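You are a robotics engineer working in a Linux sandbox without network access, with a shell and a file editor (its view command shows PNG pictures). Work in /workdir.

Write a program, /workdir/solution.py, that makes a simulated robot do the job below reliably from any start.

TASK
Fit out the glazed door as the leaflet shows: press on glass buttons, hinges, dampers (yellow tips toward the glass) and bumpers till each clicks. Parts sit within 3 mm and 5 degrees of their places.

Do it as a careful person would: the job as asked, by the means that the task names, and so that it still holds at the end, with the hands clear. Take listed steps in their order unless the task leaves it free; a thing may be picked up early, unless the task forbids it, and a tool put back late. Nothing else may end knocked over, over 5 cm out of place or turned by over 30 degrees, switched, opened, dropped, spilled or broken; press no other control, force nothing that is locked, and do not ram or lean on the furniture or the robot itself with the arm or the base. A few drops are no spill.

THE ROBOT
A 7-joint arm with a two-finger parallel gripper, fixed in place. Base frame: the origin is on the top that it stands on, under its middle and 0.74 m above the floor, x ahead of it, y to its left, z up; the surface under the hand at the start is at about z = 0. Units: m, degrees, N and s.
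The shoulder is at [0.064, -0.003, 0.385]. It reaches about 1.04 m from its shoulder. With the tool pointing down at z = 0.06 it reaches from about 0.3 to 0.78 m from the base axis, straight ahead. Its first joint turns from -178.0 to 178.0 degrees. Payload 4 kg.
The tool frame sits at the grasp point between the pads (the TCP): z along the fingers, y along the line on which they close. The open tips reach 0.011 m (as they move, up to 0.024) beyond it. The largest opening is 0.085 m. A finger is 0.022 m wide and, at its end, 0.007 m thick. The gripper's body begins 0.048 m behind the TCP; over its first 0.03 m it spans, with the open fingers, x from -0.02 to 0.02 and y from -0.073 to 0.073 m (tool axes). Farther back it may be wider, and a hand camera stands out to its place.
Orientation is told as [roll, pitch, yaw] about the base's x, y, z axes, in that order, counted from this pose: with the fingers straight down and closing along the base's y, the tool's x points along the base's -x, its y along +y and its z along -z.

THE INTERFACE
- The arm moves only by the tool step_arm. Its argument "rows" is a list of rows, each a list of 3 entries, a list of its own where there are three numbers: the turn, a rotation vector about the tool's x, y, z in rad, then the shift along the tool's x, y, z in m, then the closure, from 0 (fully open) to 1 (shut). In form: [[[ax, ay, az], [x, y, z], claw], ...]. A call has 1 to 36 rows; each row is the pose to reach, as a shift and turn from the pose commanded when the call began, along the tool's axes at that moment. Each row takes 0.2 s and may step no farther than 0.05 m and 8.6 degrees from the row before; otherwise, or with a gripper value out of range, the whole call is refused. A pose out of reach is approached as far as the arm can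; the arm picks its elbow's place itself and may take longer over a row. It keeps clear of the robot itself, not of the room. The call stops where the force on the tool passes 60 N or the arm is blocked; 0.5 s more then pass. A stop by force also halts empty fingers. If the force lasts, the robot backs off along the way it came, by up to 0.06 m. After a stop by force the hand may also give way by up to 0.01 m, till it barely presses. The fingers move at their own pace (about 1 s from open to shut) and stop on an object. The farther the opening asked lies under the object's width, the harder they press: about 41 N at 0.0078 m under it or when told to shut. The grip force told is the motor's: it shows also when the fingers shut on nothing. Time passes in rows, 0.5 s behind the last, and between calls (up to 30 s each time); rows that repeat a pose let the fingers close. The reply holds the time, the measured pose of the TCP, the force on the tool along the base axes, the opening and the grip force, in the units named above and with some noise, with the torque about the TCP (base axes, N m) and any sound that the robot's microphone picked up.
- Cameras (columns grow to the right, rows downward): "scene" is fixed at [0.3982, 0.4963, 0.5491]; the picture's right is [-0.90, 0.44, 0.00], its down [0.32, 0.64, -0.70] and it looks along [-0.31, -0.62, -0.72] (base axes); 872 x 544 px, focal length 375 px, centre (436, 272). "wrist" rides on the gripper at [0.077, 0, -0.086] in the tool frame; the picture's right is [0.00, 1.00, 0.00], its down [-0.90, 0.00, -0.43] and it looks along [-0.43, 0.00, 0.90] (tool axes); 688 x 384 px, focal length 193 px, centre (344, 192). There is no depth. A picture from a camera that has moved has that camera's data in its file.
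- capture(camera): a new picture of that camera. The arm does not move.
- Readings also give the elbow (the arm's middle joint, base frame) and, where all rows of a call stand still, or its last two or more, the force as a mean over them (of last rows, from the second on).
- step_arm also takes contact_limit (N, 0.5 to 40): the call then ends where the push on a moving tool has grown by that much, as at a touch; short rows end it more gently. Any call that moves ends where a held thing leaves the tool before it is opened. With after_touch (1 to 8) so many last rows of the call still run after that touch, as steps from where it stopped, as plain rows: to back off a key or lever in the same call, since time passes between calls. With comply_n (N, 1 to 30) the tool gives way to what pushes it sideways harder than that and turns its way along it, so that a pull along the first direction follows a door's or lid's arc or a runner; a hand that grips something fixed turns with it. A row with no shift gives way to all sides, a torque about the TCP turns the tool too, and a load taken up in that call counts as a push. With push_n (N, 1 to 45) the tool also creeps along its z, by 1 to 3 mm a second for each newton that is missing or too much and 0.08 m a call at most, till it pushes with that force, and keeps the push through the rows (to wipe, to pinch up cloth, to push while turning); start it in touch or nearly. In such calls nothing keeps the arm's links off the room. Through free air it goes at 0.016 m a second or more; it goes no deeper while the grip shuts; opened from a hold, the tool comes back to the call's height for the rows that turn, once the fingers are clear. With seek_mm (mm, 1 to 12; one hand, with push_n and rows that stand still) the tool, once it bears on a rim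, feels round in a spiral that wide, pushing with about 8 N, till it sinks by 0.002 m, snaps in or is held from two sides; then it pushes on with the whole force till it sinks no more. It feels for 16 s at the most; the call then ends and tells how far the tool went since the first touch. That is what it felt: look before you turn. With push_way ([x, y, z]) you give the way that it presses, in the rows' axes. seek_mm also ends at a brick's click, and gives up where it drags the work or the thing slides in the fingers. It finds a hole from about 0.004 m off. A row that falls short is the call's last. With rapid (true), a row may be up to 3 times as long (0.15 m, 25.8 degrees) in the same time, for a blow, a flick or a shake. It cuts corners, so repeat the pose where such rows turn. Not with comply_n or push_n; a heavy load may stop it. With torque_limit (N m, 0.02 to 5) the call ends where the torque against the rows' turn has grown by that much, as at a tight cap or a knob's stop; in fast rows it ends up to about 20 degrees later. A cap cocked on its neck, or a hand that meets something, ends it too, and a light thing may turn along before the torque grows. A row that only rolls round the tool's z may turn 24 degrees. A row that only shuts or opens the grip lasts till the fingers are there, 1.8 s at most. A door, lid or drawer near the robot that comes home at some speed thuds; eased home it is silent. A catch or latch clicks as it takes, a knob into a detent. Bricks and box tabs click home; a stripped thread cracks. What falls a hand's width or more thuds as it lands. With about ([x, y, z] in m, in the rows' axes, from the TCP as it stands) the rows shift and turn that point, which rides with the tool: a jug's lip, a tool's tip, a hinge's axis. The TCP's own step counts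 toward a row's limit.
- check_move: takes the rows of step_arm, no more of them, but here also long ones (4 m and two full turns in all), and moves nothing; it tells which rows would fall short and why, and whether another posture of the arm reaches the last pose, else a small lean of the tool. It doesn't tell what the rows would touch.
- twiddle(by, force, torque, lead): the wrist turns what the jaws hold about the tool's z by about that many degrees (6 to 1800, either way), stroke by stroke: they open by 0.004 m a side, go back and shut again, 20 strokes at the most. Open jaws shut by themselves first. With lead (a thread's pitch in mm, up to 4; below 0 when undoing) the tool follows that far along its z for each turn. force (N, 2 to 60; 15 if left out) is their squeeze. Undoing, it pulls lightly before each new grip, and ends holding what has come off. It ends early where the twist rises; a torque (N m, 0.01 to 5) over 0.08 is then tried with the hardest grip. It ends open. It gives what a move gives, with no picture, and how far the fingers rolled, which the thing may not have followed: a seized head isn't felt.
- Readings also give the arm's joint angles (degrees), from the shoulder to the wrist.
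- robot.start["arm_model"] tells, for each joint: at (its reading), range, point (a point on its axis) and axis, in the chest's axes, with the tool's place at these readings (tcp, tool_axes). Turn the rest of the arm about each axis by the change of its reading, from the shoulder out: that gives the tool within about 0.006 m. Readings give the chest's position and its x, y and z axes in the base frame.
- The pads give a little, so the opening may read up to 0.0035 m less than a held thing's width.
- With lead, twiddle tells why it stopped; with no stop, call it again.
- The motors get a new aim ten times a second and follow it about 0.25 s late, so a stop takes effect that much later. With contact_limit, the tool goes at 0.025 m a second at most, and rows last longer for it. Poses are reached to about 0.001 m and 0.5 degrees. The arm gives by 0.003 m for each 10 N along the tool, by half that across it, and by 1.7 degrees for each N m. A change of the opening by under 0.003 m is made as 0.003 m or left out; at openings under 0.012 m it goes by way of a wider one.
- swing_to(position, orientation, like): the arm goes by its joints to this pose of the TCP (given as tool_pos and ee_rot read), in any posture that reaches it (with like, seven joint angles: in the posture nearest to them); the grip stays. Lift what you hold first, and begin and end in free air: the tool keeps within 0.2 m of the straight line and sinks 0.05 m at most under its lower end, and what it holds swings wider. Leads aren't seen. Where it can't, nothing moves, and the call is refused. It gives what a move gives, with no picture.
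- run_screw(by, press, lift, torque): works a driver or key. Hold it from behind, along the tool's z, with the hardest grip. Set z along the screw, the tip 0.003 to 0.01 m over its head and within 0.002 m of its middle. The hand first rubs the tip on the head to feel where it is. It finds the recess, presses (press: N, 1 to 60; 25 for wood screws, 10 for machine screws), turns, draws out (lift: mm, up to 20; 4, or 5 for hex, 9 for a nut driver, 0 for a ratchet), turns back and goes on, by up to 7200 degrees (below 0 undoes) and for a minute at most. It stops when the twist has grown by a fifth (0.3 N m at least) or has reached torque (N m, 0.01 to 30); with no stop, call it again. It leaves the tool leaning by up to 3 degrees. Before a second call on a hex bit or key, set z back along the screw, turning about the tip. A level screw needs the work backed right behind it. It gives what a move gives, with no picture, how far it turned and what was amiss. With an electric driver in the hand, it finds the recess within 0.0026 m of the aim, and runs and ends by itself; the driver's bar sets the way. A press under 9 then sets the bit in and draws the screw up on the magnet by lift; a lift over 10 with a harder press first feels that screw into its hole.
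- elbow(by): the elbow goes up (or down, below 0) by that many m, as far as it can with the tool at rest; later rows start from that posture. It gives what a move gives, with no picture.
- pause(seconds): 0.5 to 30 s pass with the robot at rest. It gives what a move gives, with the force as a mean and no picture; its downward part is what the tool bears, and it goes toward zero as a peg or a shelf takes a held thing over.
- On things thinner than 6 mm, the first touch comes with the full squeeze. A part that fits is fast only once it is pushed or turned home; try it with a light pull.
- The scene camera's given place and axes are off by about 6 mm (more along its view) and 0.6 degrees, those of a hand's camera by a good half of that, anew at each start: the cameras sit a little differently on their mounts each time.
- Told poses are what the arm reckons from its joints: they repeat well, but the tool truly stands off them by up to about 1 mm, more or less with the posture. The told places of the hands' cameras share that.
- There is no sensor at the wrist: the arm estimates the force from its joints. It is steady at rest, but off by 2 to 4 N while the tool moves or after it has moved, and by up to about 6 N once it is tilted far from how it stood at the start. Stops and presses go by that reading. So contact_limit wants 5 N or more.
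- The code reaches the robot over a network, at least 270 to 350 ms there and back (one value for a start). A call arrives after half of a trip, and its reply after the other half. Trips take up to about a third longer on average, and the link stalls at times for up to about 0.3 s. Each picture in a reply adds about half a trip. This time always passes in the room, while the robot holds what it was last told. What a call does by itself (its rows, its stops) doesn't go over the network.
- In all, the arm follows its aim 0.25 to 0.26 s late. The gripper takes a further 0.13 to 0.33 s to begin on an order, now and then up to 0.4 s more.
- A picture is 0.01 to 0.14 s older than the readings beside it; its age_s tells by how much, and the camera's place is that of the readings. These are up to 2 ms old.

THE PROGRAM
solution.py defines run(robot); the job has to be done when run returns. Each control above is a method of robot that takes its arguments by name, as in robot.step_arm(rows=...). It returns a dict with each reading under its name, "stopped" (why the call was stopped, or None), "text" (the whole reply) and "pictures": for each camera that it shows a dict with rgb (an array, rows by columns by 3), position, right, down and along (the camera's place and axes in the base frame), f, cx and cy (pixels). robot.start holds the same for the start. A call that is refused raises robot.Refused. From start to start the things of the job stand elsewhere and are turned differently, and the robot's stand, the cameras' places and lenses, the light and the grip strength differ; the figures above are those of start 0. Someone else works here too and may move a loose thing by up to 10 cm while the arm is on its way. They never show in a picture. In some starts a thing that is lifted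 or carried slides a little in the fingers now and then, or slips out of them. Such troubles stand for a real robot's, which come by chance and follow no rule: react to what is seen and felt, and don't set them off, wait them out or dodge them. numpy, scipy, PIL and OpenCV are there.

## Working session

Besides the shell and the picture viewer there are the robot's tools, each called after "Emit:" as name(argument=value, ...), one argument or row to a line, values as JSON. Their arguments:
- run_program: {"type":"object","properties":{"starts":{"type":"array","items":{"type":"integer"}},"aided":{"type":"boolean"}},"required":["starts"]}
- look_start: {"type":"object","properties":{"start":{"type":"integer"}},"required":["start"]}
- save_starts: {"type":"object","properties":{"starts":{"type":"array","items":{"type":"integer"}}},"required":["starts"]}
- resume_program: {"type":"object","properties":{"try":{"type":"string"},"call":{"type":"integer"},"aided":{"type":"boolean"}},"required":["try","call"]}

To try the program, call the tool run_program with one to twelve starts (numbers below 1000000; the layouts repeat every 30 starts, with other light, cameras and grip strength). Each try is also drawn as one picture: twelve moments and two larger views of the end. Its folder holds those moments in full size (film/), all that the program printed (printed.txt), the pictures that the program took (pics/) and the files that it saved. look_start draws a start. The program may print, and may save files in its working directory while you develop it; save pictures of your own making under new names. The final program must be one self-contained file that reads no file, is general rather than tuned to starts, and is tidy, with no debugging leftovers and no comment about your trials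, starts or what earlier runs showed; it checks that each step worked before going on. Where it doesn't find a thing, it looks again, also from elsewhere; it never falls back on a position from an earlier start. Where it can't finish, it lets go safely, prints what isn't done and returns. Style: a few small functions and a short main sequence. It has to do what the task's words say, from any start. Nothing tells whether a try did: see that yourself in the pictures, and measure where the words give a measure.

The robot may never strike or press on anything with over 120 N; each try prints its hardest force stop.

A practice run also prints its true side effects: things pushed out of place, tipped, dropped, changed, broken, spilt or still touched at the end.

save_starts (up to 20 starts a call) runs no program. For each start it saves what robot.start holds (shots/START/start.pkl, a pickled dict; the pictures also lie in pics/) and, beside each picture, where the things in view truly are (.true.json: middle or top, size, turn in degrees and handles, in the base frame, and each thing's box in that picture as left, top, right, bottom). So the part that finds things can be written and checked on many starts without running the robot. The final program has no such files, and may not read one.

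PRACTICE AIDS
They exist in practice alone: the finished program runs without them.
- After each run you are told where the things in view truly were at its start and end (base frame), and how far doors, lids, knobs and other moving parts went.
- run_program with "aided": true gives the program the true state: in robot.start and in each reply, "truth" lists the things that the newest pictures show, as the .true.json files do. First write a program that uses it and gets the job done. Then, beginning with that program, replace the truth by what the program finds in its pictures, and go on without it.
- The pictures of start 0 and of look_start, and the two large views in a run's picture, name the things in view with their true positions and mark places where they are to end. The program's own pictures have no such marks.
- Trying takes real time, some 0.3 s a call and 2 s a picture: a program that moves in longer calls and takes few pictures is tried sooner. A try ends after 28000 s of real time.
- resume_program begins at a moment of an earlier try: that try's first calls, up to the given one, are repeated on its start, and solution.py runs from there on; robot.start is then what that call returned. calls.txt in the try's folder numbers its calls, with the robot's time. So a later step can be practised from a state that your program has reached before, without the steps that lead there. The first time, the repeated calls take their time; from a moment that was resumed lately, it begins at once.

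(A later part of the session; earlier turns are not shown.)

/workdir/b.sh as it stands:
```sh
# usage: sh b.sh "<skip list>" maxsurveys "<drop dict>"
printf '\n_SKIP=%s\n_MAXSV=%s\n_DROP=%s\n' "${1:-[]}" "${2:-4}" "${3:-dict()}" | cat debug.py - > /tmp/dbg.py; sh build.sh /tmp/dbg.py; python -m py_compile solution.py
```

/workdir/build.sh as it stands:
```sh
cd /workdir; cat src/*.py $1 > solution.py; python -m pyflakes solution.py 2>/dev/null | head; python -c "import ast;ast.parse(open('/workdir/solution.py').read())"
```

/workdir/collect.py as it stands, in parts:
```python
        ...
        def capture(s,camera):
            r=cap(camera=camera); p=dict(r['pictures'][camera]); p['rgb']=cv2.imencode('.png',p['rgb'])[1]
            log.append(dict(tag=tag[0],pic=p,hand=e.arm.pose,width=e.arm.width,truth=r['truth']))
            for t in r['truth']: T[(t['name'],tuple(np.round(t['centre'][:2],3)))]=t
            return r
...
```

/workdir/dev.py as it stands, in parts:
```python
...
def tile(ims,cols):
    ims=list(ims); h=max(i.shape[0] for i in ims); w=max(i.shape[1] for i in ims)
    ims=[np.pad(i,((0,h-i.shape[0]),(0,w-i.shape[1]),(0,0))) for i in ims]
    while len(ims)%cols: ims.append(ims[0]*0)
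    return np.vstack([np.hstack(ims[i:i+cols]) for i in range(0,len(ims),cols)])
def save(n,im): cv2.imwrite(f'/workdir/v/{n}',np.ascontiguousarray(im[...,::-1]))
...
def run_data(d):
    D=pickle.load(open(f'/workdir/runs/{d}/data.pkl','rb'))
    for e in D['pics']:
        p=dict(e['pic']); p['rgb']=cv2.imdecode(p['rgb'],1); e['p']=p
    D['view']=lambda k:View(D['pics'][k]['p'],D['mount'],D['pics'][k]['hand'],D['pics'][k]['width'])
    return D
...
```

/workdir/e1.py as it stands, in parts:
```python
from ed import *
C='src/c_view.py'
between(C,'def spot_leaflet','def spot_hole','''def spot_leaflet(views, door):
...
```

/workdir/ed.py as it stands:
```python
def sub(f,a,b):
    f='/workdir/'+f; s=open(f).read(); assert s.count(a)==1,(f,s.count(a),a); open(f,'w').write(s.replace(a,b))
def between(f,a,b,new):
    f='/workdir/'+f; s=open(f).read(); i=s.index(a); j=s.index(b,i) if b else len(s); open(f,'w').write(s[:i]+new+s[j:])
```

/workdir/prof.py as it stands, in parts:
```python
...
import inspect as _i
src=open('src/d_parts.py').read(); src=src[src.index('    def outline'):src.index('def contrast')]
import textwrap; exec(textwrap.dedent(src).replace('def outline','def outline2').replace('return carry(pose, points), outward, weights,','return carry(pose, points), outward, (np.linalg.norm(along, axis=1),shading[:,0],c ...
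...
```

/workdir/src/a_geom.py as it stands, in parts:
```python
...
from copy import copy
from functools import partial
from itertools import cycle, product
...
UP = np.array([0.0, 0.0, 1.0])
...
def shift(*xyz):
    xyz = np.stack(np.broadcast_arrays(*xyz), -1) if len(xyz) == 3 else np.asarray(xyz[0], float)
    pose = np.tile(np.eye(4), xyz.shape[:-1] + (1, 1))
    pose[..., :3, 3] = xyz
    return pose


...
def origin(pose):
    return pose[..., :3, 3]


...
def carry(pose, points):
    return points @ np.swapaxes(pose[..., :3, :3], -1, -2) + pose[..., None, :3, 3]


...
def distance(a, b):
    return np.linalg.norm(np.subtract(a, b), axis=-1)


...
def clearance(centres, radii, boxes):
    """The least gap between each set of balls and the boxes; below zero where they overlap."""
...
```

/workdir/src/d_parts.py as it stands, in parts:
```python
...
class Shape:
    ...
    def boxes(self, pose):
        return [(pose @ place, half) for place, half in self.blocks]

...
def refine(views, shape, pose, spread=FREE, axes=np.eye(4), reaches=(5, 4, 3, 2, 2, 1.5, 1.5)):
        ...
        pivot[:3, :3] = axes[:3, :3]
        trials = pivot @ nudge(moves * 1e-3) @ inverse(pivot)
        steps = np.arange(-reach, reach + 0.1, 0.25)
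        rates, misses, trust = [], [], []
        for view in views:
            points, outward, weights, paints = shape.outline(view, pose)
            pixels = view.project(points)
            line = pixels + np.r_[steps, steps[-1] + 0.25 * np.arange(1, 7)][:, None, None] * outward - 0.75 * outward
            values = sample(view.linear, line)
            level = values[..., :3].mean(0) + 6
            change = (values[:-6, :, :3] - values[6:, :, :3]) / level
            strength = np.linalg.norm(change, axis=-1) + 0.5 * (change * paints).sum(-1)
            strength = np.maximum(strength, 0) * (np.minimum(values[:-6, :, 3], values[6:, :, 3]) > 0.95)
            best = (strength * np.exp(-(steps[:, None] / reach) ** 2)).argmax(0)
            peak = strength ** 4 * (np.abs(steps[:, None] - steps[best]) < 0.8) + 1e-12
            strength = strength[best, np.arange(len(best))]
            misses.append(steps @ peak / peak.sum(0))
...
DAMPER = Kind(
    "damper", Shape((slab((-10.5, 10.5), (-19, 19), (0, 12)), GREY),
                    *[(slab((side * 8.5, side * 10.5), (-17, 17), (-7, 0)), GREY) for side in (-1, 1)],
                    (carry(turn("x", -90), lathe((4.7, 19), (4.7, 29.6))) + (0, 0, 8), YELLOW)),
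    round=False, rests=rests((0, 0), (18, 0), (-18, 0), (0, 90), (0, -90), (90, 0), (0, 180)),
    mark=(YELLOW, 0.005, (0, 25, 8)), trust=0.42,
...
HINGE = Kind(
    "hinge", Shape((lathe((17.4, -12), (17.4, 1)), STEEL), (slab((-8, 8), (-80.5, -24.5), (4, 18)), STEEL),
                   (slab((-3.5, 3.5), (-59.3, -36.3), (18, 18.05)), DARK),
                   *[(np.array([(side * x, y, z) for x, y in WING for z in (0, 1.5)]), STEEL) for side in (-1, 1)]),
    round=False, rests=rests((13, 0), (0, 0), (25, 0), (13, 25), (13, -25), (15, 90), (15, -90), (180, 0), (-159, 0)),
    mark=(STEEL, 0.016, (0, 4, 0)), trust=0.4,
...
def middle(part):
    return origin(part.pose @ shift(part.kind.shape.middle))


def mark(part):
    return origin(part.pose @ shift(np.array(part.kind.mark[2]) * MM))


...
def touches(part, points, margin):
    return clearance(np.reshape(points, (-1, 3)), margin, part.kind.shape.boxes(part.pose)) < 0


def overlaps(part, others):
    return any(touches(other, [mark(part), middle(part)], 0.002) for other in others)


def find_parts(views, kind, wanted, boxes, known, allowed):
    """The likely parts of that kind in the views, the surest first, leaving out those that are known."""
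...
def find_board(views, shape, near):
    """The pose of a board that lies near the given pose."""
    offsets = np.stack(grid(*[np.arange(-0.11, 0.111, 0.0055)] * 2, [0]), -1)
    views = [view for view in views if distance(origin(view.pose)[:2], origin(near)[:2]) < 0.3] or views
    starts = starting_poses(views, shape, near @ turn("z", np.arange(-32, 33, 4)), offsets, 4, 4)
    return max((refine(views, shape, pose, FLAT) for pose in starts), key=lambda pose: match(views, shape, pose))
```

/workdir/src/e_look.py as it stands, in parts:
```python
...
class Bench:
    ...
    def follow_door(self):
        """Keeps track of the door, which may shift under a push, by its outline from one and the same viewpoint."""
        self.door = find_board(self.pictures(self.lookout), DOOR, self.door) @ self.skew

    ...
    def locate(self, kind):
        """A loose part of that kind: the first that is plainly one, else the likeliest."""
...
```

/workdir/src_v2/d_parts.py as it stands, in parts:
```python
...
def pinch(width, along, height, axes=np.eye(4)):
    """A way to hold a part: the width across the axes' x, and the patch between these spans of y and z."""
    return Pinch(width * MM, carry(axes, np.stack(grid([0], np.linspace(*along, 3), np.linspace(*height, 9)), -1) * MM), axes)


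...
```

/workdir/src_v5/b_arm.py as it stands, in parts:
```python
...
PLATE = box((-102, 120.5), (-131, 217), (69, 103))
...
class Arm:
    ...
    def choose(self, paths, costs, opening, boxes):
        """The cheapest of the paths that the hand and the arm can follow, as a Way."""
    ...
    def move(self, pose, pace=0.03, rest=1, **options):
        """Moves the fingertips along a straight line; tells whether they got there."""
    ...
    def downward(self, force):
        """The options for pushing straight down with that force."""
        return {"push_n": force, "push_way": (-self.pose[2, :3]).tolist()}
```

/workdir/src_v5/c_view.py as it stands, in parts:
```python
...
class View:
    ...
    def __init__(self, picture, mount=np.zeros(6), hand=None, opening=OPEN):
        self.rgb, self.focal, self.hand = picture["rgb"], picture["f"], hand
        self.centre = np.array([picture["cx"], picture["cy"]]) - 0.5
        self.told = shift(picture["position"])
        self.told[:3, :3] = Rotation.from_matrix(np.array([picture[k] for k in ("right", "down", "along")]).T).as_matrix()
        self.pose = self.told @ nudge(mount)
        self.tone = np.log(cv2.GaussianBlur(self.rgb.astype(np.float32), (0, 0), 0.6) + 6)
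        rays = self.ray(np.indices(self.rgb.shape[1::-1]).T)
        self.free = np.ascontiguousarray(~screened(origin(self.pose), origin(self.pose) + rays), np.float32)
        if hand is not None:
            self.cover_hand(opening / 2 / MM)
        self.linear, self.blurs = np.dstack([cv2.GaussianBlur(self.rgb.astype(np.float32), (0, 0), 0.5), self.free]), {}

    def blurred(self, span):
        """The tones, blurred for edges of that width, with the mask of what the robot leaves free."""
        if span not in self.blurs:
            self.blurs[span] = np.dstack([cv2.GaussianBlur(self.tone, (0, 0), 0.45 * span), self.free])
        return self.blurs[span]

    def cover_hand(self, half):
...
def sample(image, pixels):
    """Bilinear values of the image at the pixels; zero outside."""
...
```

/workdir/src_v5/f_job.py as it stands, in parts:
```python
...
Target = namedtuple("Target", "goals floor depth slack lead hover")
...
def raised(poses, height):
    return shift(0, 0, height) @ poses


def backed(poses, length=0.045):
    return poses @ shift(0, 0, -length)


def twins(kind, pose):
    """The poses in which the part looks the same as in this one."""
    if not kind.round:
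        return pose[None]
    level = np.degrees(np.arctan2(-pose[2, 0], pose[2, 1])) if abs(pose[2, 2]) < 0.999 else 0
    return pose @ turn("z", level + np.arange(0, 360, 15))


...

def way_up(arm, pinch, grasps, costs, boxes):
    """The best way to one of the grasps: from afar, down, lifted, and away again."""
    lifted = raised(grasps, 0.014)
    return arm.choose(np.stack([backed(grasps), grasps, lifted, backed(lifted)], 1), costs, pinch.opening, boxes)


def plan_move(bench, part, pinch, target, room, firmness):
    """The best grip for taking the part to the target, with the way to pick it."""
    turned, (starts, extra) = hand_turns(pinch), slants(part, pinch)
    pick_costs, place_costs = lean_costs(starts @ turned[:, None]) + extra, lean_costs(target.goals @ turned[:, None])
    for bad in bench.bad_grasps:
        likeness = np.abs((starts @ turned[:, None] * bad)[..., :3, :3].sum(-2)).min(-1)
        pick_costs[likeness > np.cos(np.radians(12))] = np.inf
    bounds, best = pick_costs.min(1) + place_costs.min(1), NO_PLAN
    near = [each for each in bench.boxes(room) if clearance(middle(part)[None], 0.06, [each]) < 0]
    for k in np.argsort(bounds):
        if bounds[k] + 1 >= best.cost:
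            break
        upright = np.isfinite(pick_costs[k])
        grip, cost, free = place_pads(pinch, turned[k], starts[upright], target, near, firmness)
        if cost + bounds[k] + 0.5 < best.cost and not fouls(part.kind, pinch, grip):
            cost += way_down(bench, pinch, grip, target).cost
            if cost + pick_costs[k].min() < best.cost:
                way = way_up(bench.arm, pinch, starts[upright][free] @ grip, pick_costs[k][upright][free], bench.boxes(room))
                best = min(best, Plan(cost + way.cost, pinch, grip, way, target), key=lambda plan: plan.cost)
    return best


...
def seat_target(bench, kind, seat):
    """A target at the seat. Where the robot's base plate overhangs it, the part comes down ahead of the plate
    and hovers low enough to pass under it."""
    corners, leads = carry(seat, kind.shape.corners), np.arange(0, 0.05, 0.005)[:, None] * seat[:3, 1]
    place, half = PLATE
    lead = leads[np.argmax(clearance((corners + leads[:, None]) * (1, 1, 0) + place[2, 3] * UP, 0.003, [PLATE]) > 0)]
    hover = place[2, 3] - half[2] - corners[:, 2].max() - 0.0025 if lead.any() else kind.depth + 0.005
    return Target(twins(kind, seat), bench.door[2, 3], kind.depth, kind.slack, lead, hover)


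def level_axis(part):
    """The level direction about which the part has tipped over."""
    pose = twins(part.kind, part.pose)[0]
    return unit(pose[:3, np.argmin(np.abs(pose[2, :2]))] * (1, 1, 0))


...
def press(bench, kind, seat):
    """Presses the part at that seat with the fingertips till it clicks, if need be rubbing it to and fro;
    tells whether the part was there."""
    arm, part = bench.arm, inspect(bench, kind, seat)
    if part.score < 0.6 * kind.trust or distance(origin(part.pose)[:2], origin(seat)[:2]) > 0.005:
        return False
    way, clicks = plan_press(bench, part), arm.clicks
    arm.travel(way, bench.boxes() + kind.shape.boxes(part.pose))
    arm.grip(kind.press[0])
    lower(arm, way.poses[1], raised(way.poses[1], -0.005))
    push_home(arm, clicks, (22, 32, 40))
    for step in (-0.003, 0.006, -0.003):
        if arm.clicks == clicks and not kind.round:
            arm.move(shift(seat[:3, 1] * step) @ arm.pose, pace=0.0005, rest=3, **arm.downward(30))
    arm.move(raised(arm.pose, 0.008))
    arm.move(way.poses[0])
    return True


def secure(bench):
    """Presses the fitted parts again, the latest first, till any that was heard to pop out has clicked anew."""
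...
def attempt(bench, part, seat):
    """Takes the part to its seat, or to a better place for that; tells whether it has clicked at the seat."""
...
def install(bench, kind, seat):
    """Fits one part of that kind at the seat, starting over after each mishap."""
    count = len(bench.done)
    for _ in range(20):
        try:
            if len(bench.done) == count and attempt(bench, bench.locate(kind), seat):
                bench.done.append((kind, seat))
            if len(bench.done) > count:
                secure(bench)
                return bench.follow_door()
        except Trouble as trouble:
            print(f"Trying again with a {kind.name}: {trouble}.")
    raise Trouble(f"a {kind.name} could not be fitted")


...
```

```bash
cd /workdir; python - <<'E'
from ed import *
# memory
sub('src/a_geom.py','from functools import partial','from functools import lru_cache, partial')
sub('src/c_view.py','''        self.linear, self.blurs = np.dstack([cv2.GaussianBlur(self.rgb.astype(np.float32), (0, 0), 0.5), self.free]), {}

    def blurred(self, span):
        """The tones, blurred for edges of that width, with the mask of what the robot leaves free."""
        if span not in self.blurs:
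            self.blurs[span] = np.dstack([cv2.GaussianBlur(self.tone, (0, 0), 0.45 * span), self.free])
        return self.blurs[span]
''','''
    @lru_cache(maxsize=12)
    def smoothed(self):
        """The colours without their grain, with the mask of what the robot leaves free."""
        return np.dstack([cv2.GaussianBlur(self.rgb.astype(np.float32), (0, 0), 0.5), self.free])

    @lru_cache(maxsize=12)
    def blurred(self, span):
        """The tones, blurred for edges of that width, with the same mask."""
        return np.dstack([cv2.GaussianBlur(self.tone, (0, 0), 0.45 * span), self.free])
''')
sub('src/d_parts.py','sample(view.linear, line)','sample(view.smoothed(), line)')
sub('src/d_parts.py','''    views = [view for view in views if distance(origin(view.pose)[:2], origin(near)[:2]) < 0.3] or views
''','''    views = [view for view in views if distance(origin(view.pose)[:2], origin(near)[:2]) < 0.3] or views
    views = sorted(views, key=lambda view: distance(origin(view.pose), origin(near)))[:12]
''')
# a damper may sit on a hinge
sub('src/d_parts.py','''def overlaps(part, others):
    return any(touches(other, [mark(part), middle(part)], 0.002) for other in others)
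''','''def overlaps(part, others):
    """Whether the part is in the place of one of the others; a damper may sit on a hinge."""
    others = [other for other in others if not (part.kind is DAMPER and other.kind is HINGE)]
    return any(touches(other, [mark(part), middle(part)], 0.002) for other in others)
''')
f='src/f_job.py'
between(f,'def way_up(','def plan_move(','''def overhang(bench, kind, pose):
    """The level shift that takes an upright part from under the robot's base plate, and how far it can rise there."""
    corners, leads = carry(pose, kind.shape.corners), np.arange(0, 0.05, 0.005)[:, None] * bench.door[:3, 1]
    place, half = PLATE
    lead = leads[np.argmax(clearance((corners + leads[:, None]) * (1, 1, 0) + place[2, 3] * UP, 0.003, [PLATE]) > 0)]
    headroom = place[2, 3] - half[2] - pose[2, 3] - kind.shape.corners[:, 2].max() - 0.0025
    return lead, max(headroom, 0) if lead.any() else np.inf


def way_up(bench, part, pinch, grasps, costs, room):
    """The best way to one of the grasps: from afar, down, lifted, and away again, level where headroom is short."""
    lead, headroom = overhang(bench, part.kind, part.pose)
    lifted = raised(grasps, min(headroom, 0.014))
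    away = shift(lead) @ lifted if headroom < 0.02 else backed(lifted)
    return bench.arm.choose(np.stack([backed(grasps), grasps, lifted, away], 1), costs, pinch.opening, bench.boxes(room))


''')
sub(f,'way_up(bench.arm, pinch, starts[upright][free] @ grip, pick_costs[k][upright][free], bench.boxes(room))','way_up(bench, part, pinch, starts[upright][free] @ grip, pick_costs[k][upright][free], room)')
between(f,'    corners, leads = carry(seat, kind.shape.corners)','def level_axis(','''    lead, headroom = overhang(bench, kind, seat)
    return Target(twins(kind, seat), bench.door[2, 3], kind.depth, kind.slack, lead, min(headroom, kind.depth + 0.005))


''')
sub(f,'''    """Presses the part at that seat with the fingertips till it clicks, if need be rubbing it to and fro;
    tells whether the part was there."""''','''    """Presses the part at that seat with the fingertips till it clicks; tells whether the part was there."""''')
sub(f,'''    for step in (-0.003, 0.006, -0.003):
        if arm.clicks == clicks and not kind.round:
            arm.move(shift(seat[:3, 1] * step) @ arm.pose, pace=0.0005, rest=3, **arm.downward(30))
''','')
sub(f,'''        try:
            if len(bench.done) == count and attempt(bench, bench.locate(kind), seat):
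                bench.done.append((kind, seat))
            if len(bench.done) > count:
                secure(bench)
                return bench.follow_door()
''','''        try:
            if len(bench.done) == count and attempt(bench, bench.locate(kind), seat):
                bench.done.append((kind, seat))
            secure(bench)
            bench.follow_door()
            if len(bench.done) > count:
                return
''')
E
sed -n '/^def attempt/,$p' src/f_job.py; grep -n "linear" src/*.py dev.py debug.py
```

```text
def attempt(bench, part, seat):
    """Takes the part to its seat, or to a better place for that; tells whether it has clicked at the seat."""
    arm, kind, pose = bench.arm, part.kind, part.pose
    target = seat_target(bench, kind, bench.door @ seat)
    plan = next((plan for plan in plans(bench, part, target) if plan is not NO_PLAN), None)
    try:
        try:
            if plan is None:
                bench.bad_grasps.clear()
                pose = drag(bench, part)
                return False
            bench.bad_grasps.append(plan.pick.poses[1])
            pick(bench, part, plan)
            pose = deliver(bench, kind, plan, seat)
            bench.bad_grasps.clear()
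        finally:
            if len(arm.load):
                pose = put_back(bench, plan)
    except Dropped:
        arm.grip(0.02)
        bench.bad_grasps.clear()
        pose = shift(*arm.pose[:2, 3], floor_height(origin(arm.pose), bench.floors()) + 0.01) @ shift(-kind.shape.middle)
        raise
    finally:
        if pose is not None:
            bench.loose.insert(0, Part(kind, pose, 1))
    return pose is None


def install(bench, kind, seat):
    """Fits one part of that kind at the seat, starting over after each mishap."""
    count = len(bench.done)
    for _ in range(20):
        try:
            if len(bench.done) == count and attempt(bench, bench.locate(kind), seat):
                bench.done.append((kind, seat))
            secure(bench)
            bench.follow_door()
            if len(bench.done) > count:
                return
        except Trouble as trouble:
            print(f"Trying again with a {kind.name}: {trouble}.")
    raise Trouble(f"a {kind.name} could not be fitted")


def run(robot):
    bench = Bench(Arm(robot))
    try:
        bench.find_door()
        bench.survey(False)
        for kind, seat in SEATS:
            install(bench, kind, seat)
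    except Trouble as trouble:
        print(f"Stopped: {trouble}. Not fitted: {', '.join(kind.name for kind, _ in SEATS[len(bench.done):])}.")
src/c_view.py:67:    """Bilinear values of the image at the pixels; zero outside."""
```

```bash
cd /workdir; rm -f dev5.py; sh b.sh "[]" 1; OMP_NUM_THREADS=1 python rs2.py 051_start77 7 "damper 0.128 0.151 0.054 -45"
```

```text
[[ 0.707  0.707  0.     0.326]
 [-0.707  0.707  0.     0.184]
 [ 0.     0.     1.     0.033]
 [ 0.     0.     0.     1.   ]] [ 0.004  0.     0.002  0.003 -0.001  0.007] [array([ 0.502, -0.099,  0.008]), array([0.016, 0.349, 0.003]), array([-0.04 ,  0.298,  0.015])]
```

Emit:
resume_program(
  try="051_start77",
  call=651,
  aided=true,
)

```text
start 77: the program ran to its end; ended at 1419 s after 43 calls; force stops 0; side effects: none; picture: runs/053_start77/film.png
truly, at the start (base frame, m): glass button middle [0.635, -0.156, 0.01], turned -115.0 degrees; glass button middle [0.348, -0.16, 0.01], turned -22.0 degrees; glass button middle [0.413, -0.05, 0.008], turned 30.0 degrees; glass button middle [0.425, -0.268, 0.01], turned -133.0 degrees; cup hinge middle [0.105, 0.433, 0.014], turned -143.0 degrees; cup hinge middle [0.011, 0.292, 0.023], turned -48.0 degrees; clip-on damper middle [0.064, 0.364, 0.018], turned 77.0 degrees; clip-on damper middle [-0.089, 0.464, 0.01], turned 148.0 degrees; door bumper middle [0.535, 0.028, 0.007], turned -13.0 degrees; door bumper middle [0.615, -0.007, 0.007], turned 16.0 degrees; leaflet middle [0.558, 0.372, 0.133], turned -48.0 degrees; glazed door middle [0.325, 0.184, 0.025], turned -45.0 degrees; peg block middle [0.502, -0.099, 0.009], turned -45.0 degrees
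truly, at the end (base frame, m): glass button middle [0.392, 0.053, 0.034], turned -12.0 degrees; glass button middle [0.456, 0.116, 0.034], turned 67.0 degrees; glass button middle [0.195, 0.252, 0.034], turned 4.0 degrees; glass button middle [0.259, 0.316, 0.034], turned 68.0 degrees; cup hinge middle [0.139, 0.162, 0.037], turned -45.0 degrees; cup hinge middle [0.3, -0.002, 0.037], turned -45.0 degrees; clip-on damper middle [0.129, 0.152, 0.054], turned -46.0 degrees; clip-on damper middle [0.291, -0.012, 0.054], turned -46.0 degrees; door bumper middle [0.535, 0.028, 0.007], turned -13.0 degrees; door bumper middle [0.615, -0.007, 0.007], turned 16.0 degrees; glazed door middle [0.325, 0.184, 0.025], turned -45.0 degrees; hinge board middle [0.017, 0.348, 0.012], turned -48.0 degrees; leaflet middle [0.558, 0.372, 0.133], turned -48.0 degrees
fitted 8 clicks 8 pops 0 real 154
```

```bash
cd /workdir; cut -c1-220 runs/053_start77/log.txt | head -70
```

```text
[1337 c5 r104]   door moved [-0.1  0.5 -0.5] [([1.0, 0.6], 0.51)]
[1340 c8 r106]   door moved [-0. -0.  0.] [([0.9, 0.6], 0.52)]
[1359 c17 r123] seen damper [0.135 0.159 0.053] tilt 2 score 0.62 err [ 0.4  0.8 -0.8] true tilt 0 yaw -45.0
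[1359 c17 r128]   plan seat inf room 0.004 0.25
[1359 c17 r132]   plan seat inf room 0.0015 0.25
[1359 c17 r134]   plan seat 2.2 room 0.004 0.25 leans 40 40 grip [ 0.  14.6 -0.6]
[1400 c32 r146]   held w 0.0224 top 0.097 err [ 0.8  0.4 -0.6] true tilt 0 yaw -46.0 my tilt 0
[1407 c37 r149]   lowered [-0.1 29.9  3.2 -0.1  0.1  0.2] None
[1411 c38 r151]   slid in True [ 0.3 -0.2  3.  -0.2  0.1  0.2]
[1414 c40 r152]   lowered [ 0.1  0.2  0.5 -0.3  0.2 -0.2] None
[1416 c41 r153]   push 22  F 21.7 w 0.0224  snap [ 0.2  0.  -0.7 -0.3  0.1 -0.3]
[1417 c42 r154]   open 8  F 2.2 w 0.0283   -5.7
[1419 c43 r154] DONE damper
```

```bash
cd /workdir; cat > t.py <<'E'
from dev import *
D=run_data('053_start77')
for p in D['pics']: print(p['tag'],p['t'],[(t['name'],t['centre']) for t in p['truth'] if 'damper' in t['name'] or 'cup' in t['name'] or 'glazed' in t['name']], origin(p['hand']))
E
python t.py; head -20 runs/053_start77/calls.txt; tail -5 runs/053_start77/calls.txt; sed -n '645,656p' runs/053_start77/calls.txt
```

```text
follow_door 1336.9 [('cup hinge', [0.139, 0.162, 0.037]), ('cup hinge', [0.3, -0.002, 0.037]), ('clip-on damper', [0.135, 0.158, 0.054]), ('glazed door', [0.325, 0.184, 0.025])] [0.336 0.201 0.183]
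follow_door 1340.5 [('cup hinge', [0.139, 0.162, 0.037]), ('cup hinge', [0.3, -0.002, 0.037]), ('clip-on damper', [0.135, 0.158, 0.054]), ('glazed door', [0.325, 0.184, 0.025])] [0.336 0.201 0.183]
locate 1353.8 [('cup hinge', [0.139, 0.162, 0.037]), ('cup hinge', [0.3, -0.002, 0.037]), ('clip-on damper', [0.135, 0.158, 0.054]), ('glazed door', [0.325, 0.184, 0.025])] [0.124 0.211 0.135]
locate 1356.4 [('cup hinge', [0.139, 0.162, 0.037]), ('cup hinge', [0.3, -0.002, 0.037]), ('clip-on damper', [0.135, 0.158, 0.054]), ('glazed door', [0.325, 0.184, 0.025])] [0.124 0.091 0.135]
locate 1359.0 [('cup hinge', [0.139, 0.162, 0.037]), ('cup hinge', [0.3, -0.002, 0.037]), ('clip-on damper', [0.135, 0.158, 0.054]), ('glazed door', [0.325, 0.184, 0.025])] [0.178 0.151 0.082]
pick 1386.8 [('cup hinge', [0.139, 0.162, 0.037]), ('cup hinge', [0.3, -0.002, 0.037]), ('clip-on damper', [0.135, 0.158, 0.054]), ('clip-on damper', [0.29, -0.012, 0.054]), ('glazed door', [0.325, 0.184, 0.025])] [0.162 0.186 0.084]
insert 1399.6 [('cup hinge', [0.139, 0.162, 0.037]), ('cup hinge', [0.3, -0.002, 0.037]), ('clip-on damper', [0.171, 0.194, 0.101]), ('clip-on damper', [0.29, -0.012, 0.054]), ('glazed door', [0.325, 0.185, 0.025])] [0.178 0.201 0.097]
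1 7.2 s swing_to
2 8.6 s step_arm
3 8.9 s capture
4 16.3 s swing_to
5 20.2 s swing_to
6 24.1 s swing_to
7 28.0 s swing_to
8 31.9 s swing_to
9 33.4 s step_arm
10 33.7 s capture
11 37.3 s swing_to
12 40.4 s swing_to
13 41.8 s step_arm
14 42.1 s capture
15 46.8 s swing_to
16 48.3 s step_arm
17 48.6 s capture
18 51.2 s swing_to
19 52.6 s step_arm
20 52.9 s capture
690 1412.6 s step_arm
691 1414.0 s step_arm
692 1415.8 s step_arm
693 1417.2 s step_arm
694 1419.1 s step_arm
645 1312.2 s step_arm
646 1314.1 s step_arm
647 1317.7 s step_arm
648 1321.7 s step_arm
649 1324.5 s step_arm
650 1325.8 s step_arm
651 1327.2 s step_arm
652 1330.3 s swing_to
653 1333.2 s swing_to
654 1335.5 s step_arm
655 1336.9 s step_arm
656 1337.2 s capture
```

```bash
cd /workdir; cp solution.py /tmp/sol_rs.py; cat > solution.py <<'E'
def run(robot):
    r=robot.start; print({k:r[k] for k in ('time_s','tool_pos','ee_rot','grip_width','joint angles')})
    for c in ('wrist','scene'):
        r=robot.capture(camera=c); print([(t['name'],t['centre']) for t in r['truth'] if 'damper' in t['name'] or 'cup' in t['name'] or 'glazed' in t['name']])
E
```

```text
(no output)
```

Emit:
resume_program(
  try="051_start77",
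  call=651,
  aided=true,
)

```text
start 77: the program ran to its end; ended at 1328 s after 2 calls; force stops 0; side effects: none; picture: runs/054_start77/film.png
truly, at the start (base frame, m): glass button middle [0.635, -0.156, 0.01], turned -115.0 degrees; glass button middle [0.348, -0.16, 0.01], turned -22.0 degrees; glass button middle [0.413, -0.05, 0.008], turned 30.0 degrees; glass button middle [0.425, -0.268, 0.01], turned -133.0 degrees; cup hinge middle [0.105, 0.433, 0.014], turned -143.0 degrees; cup hinge middle [0.011, 0.292, 0.023], turned -48.0 degrees; clip-on damper middle [0.064, 0.364, 0.018], turned 77.0 degrees; clip-on damper middle [-0.089, 0.464, 0.01], turned 148.0 degrees; door bumper middle [0.535, 0.028, 0.007], turned -13.0 degrees; door bumper middle [0.615, -0.007, 0.007], turned 16.0 degrees; leaflet middle [0.558, 0.372, 0.133], turned -48.0 degrees; glazed door middle [0.325, 0.184, 0.025], turned -45.0 degrees; peg block middle [0.502, -0.099, 0.009], turned -45.0 degrees
truly, at the end (base frame, m): glass button middle [0.391, 0.053, 0.034], turned -12.0 degrees; glass button middle [0.456, 0.116, 0.034], turned 67.0 degrees; glass button middle [0.195, 0.253, 0.034], turned 4.0 degrees; glass button middle [0.259, 0.316, 0.034], turned 68.0 degrees; cup hinge middle [0.139, 0.162, 0.037], turned -45.0 degrees; cup hinge middle [0.3, -0.002, 0.037], turned -45.0 degrees; clip-on damper middle [0.135, 0.158, 0.054], turned -45.0 degrees; clip-on damper middle [0.29, -0.012, 0.054], turned -46.0 degrees; door bumper middle [0.535, 0.028, 0.007], turned -13.0 degrees; door bumper middle [0.615, -0.007, 0.007], turned 16.0 degrees; glazed door middle [0.325, 0.184, 0.025], turned -46.0 degrees; hinge board middle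 [0.017, 0.348, 0.012], turned -48.0 degrees; peg block middle [0.502, -0.099, 0.009], turned -45.0 degrees; leaflet middle [0.558, 0.372, 0.133], turned -48.0 degrees
{'time_s': 1327.2, 'tool_pos': [0.175, 0.1543, 0.1211], 'ee_rot': [44.5, 1.5, 90.4], 'grip_width': 0.0, 'joint angles': [42.0, 52.3, 22.6, 122.1, -35.7, 60.3, -78.2]}
[('cup hinge', [0.139, 0.162, 0.037]), ('cup hinge', [0.3, -0.002, 0.037]), ('clip-on damper', [0.135, 0.158, 0.054]), ('clip-on damper', [0.29, -0.012, 0.054]), ('glazed door', [0.325, 0.184, 0.025])]
[('cup hinge', [0.139, 0.162, 0.037]), ('cup hinge', [0.3, -0.002, 0.037]), ('clip-on damper', [0.135, 0.158, 0.054]), ('clip-on damper', [0.29, -0.012, 0.054]), ('glazed door', [0.325, 0.184, 0.025])]
```

```bash
cd /workdir; sh b.sh "[]" 1; OMP_NUM_THREADS=1 python rs2.py 051_start77 7 "damper 0.064 0.364 0.018 77" >/dev/null
```

```text
(no output)
```

Emit:
resume_program(
  try="051_start77",
  call=539,
  aided=true,
)

```text
start 77: the program ran to its end; ended at 1235 s after 67 calls; force stops 0; side effects: none; picture: runs/055_start77/film.png
truly, at the start (base frame, m): glass button middle [0.635, -0.156, 0.01], turned -115.0 degrees; glass button middle [0.348, -0.16, 0.01], turned -22.0 degrees; glass button middle [0.413, -0.05, 0.008], turned 30.0 degrees; glass button middle [0.425, -0.268, 0.01], turned -133.0 degrees; cup hinge middle [0.105, 0.433, 0.014], turned -143.0 degrees; cup hinge middle [0.011, 0.292, 0.023], turned -48.0 degrees; clip-on damper middle [0.064, 0.364, 0.018], turned 77.0 degrees; clip-on damper middle [-0.089, 0.464, 0.01], turned 148.0 degrees; door bumper middle [0.535, 0.028, 0.007], turned -13.0 degrees; door bumper middle [0.615, -0.007, 0.007], turned 16.0 degrees;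 leaflet middle [0.558, 0.372, 0.133], turned -48.0 degrees; glazed door middle [0.325, 0.184, 0.025], turned -45.0 degrees; peg block middle [0.502, -0.099, 0.009], turned -45.0 degrees
truly, at the end (base frame, m): glass button middle [0.391, 0.053, 0.034], turned -13.0 degrees; glass button middle [0.455, 0.116, 0.034], turned 67.0 degrees; glass button middle [0.195, 0.253, 0.034], turned 4.0 degrees; glass button middle [0.259, 0.316, 0.034], turned 68.0 degrees; cup hinge middle [0.138, 0.163, 0.037], turned -45.0 degrees; cup hinge middle [0.299, -0.002, 0.037], turned -45.0 degrees; clip-on damper middle [0.129, 0.153, 0.054], turned -45.0 degrees; clip-on damper middle [0.29, -0.011, 0.054], turned -46.0 degrees; door bumper middle [0.535, 0.028, 0.007], turned -13.0 degrees; door bumper middle [0.615, -0.007, 0.007], turned 16.0 degrees; glazed door middle [0.325, 0.185, 0.025], turned -46.0 degrees; hinge board middle [0.016, 0.348, 0.012], turned -48.0 degrees
fitted 8 clicks 8 pops 0 real 81
```

```bash
cd /workdir; cut -c1-220 runs/055_start77/log.txt | head -70
```

```text
[1097 c4 r3]   door moved [-0.5  0.6 -0.5] [([0.8, -0.1], 0.47)]
[1101 c7 r5]   door moved [-0.3  0.2  0. ] [([0.7, 0.2], 0.48)]
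[1113 c14 r12] seen damper [0.064 0.364 0.017] tilt 0 score 0.66 err [ 0.3  0.1 -1. ] true tilt 0 yaw 77.0
[1113 c14 r14]   plan seat inf room 0.004 0.25
[1113 c14 r16]   plan seat inf room 0.0015 0.25
[1113 c14 r18]   plan seat 5.2 room 0.004 0.25 leans 35 35 grip [ 0.  19.2  0.9]
[1152 c31 r33]   held w 0.0224 top 0.101 err [ 0.1  0.7 -0.2] true tilt 0 yaw -46.0 my tilt 0
[1160 c36 r37]   lowered [ 0.2 30.6  3.1 -0.1 -0.   0.1] None
[1163 c37 r39]   slid in True [-0.3 -0.5  2.7  0.1 -0.1 -0.1]
[1166 c39 r41]   lowered [-0.4  0.1  1.4 -0.2 -0.1 -0.1] None
[1168 c40 r42]   push 22  F 23.4 w 0.0224   [-0.1  0.2 -0.2 -0.8 -0.1 -0.1]
[1169 c41 r43]   open 8  F 2.2 w 0.0283   -6.5
[1185 c48 r49]   door moved [ 0.  -0.1 -0.1] [([0.6, 0.1], 0.42)]
[1201 c56 r55]   inspect 0.62 [-0.5 -0.3  0.2 -0.  -1.2 -1. ] err [ 0.1  0.4 -2.1] true tilt 0 yaw -45.0
[1201 c56 r68]   press at [ 4.3  7.4 21.5] lean 31
[1228 c63 r77]   lowered  None
[1230 c64 r78]   push 22  F 17.4 w 0.0   -15.3
[1232 c65 r79]   push 32  F 31.4 w 0.0  snap -0.5
[1235 c67 r81]   press True
[1235 c67 r81] DONE damper
```

```bash
cd /workdir; tail -7 runs/055_start77/calls.txt; cat > solution.py <<'E'
import cv2
def run(robot):
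    def show(r): print({k:r[k] for k in ('time_s','tool_pos','ee_rot','grip_width','force','wrist_torque','stopped')})
    def pic(n):
        cv2.imwrite(f'w{n}.png',robot.capture(camera='wrist')['pictures']['wrist']['rgb'][...,::-1])
    import numpy as np
    from scipy.spatial.transform import Rotation
    r=robot.start; show(r); pic(0)
    R=Rotation.from_euler('xyz',r['ee_rot'],degrees=True).as_matrix()@np.diag([-1,1,-1])
    for n,f in enumerate((6,12,22,32)):
        show(robot.step_arm(rows=[[[0,0,0],[0,0,0],1]]*5,push_n=f,push_way=(-R[2]).tolist())); pic(n+1)
E
```

```text
600 1225.4 s step_arm
601 1226.4 s step_arm
602 1227.8 s step_arm
603 1230.2 s step_arm
604 1232.0 s step_arm
605 1233.3 s step_arm
606 1234.7 s step_arm
```

Emit:
resume_program(
  try="055_start77",
  call=602,
  aided=true,
)

```text
start 77: the program ran to its end; ended at 1237 s after 9 calls; force stops 0; side effects: gd hinge0 is still touched; picture: runs/056_start77/film.png
truly, at the start (base frame, m): glass button middle [0.635, -0.156, 0.01], turned -115.0 degrees; glass button middle [0.348, -0.16, 0.01], turned -22.0 degrees; glass button middle [0.413, -0.05, 0.008], turned 30.0 degrees; glass button middle [0.425, -0.268, 0.01], turned -133.0 degrees; cup hinge middle [0.105, 0.433, 0.014], turned -143.0 degrees; cup hinge middle [0.011, 0.292, 0.023], turned -48.0 degrees; clip-on damper middle [0.064, 0.364, 0.018], turned 77.0 degrees; clip-on damper middle [-0.089, 0.464, 0.01], turned 148.0 degrees; door bumper middle [0.535, 0.028, 0.007], turned -13.0 degrees; door bumper middle [0.615, -0.007, 0.007], turned 16.0 degrees; leaflet middle [0.558, 0.372, 0.133], turned -48.0 degrees; glazed door middle [0.325, 0.184, 0.025], turned -45.0 degrees; peg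 block middle [0.502, -0.099, 0.009], turned -45.0 degrees
truly, at the end (base frame, m): glass button middle [0.391, 0.053, 0.034], turned -12.0 degrees; glass button middle [0.455, 0.116, 0.034], turned 67.0 degrees; glass button middle [0.195, 0.253, 0.034], turned 4.0 degrees; glass button middle [0.259, 0.316, 0.034], turned 68.0 degrees; cup hinge middle [0.138, 0.162, 0.037], turned -45.0 degrees; cup hinge middle [0.3, -0.002, 0.037], turned -45.0 degrees; clip-on damper middle [0.162, 0.413, 0.025], turned 107.0 degrees; clip-on damper middle [0.29, -0.011, 0.054], turned -46.0 degrees; door bumper middle [0.535, 0.028, 0.007], turned -13.0 degrees; door bumper middle [0.615, -0.007, 0.007], turned 16.0 degrees; glazed door middle [0.325, 0.185, 0.025], turned -46.0 degrees; hinge board middle [0.016, 0.348, 0.012], turned -48.0 degrees
{'time_s': 1227.8, 'tool_pos': [0.1374, 0.1689, 0.1022], 'ee_rot': [30.7, 1.1, 163.4], 'grip_width': 0.0, 'force': [2.6, 0.7, 1.9], 'wrist_torque': [-0.32, 0.14, -0.25], 'stopped': None}
{'time_s': 1230.5, 'tool_pos': [0.1374, 0.1691, 0.0986], 'ee_rot': [30.7, 1.1, 163.4], 'grip_width': 0.0, 'force': [3.5, -0.7, 2.1], 'wrist_torque': [-0.09, 0.2, -0.28], 'stopped': None}
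{'time_s': 1232.8, 'tool_pos': [0.1372, 0.1681, 0.0888], 'ee_rot': [30.7, 1.1, 163.4], 'grip_width': 0.0, 'force': [2.2, 0.4, 1.1], 'wrist_torque': [-0.09, 0.26, -0.32], 'stopped': None}
{'time_s': 1235.0, 'tool_pos': [0.1376, 0.1694, 0.0748], 'ee_rot': [30.9, 1.0, 163.4], 'grip_width': 0.0, 'force': [3.7, -0.1, 13.6], 'wrist_torque': [-0.16, 0.42, -0.23], 'stopped': None}
{'time_s': 1236.6, 'tool_pos': [0.1376, 0.1694, 0.0747], 'ee_rot': [31.0, 0.9, 163.4], 'grip_width': 0.0, 'force': [4.2, 0.2, 19.1], 'wrist_torque': [-0.18, 0.48, -0.25], 'stopped': None}
```

```bash
cd /workdir; cat > t.py <<'E'
from dev import *
ims=[cv2.resize(cv2.imread(f'runs/056_start77/w{n}.png')[130:384,190:500,::-1],None,fx=1.4,fy=1.4,interpolation=cv2.INTER_CUBIC) for n in range(5)]
save('a.png',tile(ims,3))
E
python t.py
```

```text
(no output)
```

View /workdir/v/a.png

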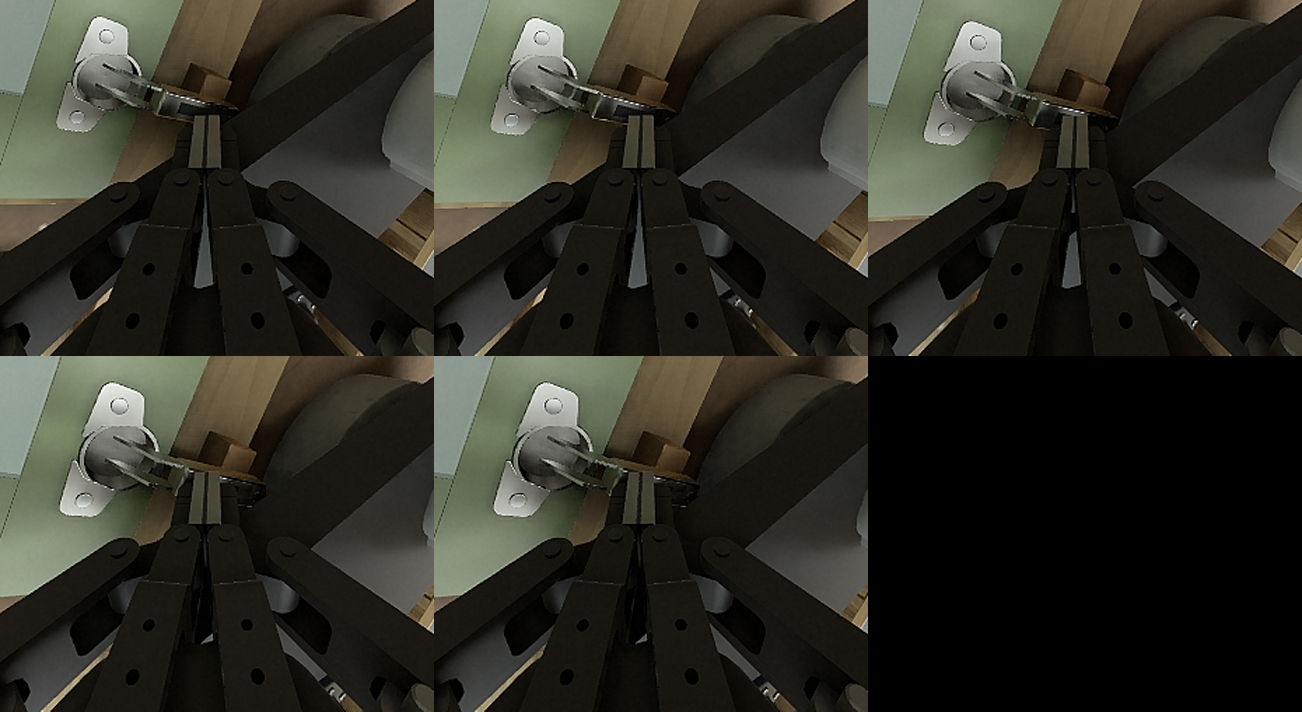

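```bash
cd /workdir; sh build.sh; cp -r src src_v6; tail -30 solution.py
```

```text
        if pose is not None:
            bench.loose.insert(0, Part(kind, pose, 1))
    return pose is None


def install(bench, kind, seat):
    """Fits one part of that kind at the seat, starting over after each mishap."""
    for _ in range(20):
        try:
            bench.follow_door()
            secure(bench)
            if attempt(bench, bench.locate(kind), seat):
                bench.done.append((kind, seat))
                return
        except Trouble as trouble:
            print(f"Trying again with a {kind.name}: {trouble}.")
    raise Trouble(f"a {kind.name} could not be fitted")


def run(robot):
    bench = Bench(Arm(robot))
    try:
        bench.find_door()
        bench.survey(False)
        for kind, seat in SEATS:
            install(bench, kind, seat)
        secure(bench)
        bench.follow_door()
    except Trouble as trouble:
        print(f"Stopped: {trouble}. Not fitted: {', '.join(kind.name for kind, _ in SEATS[len(bench.done):])}.")
```

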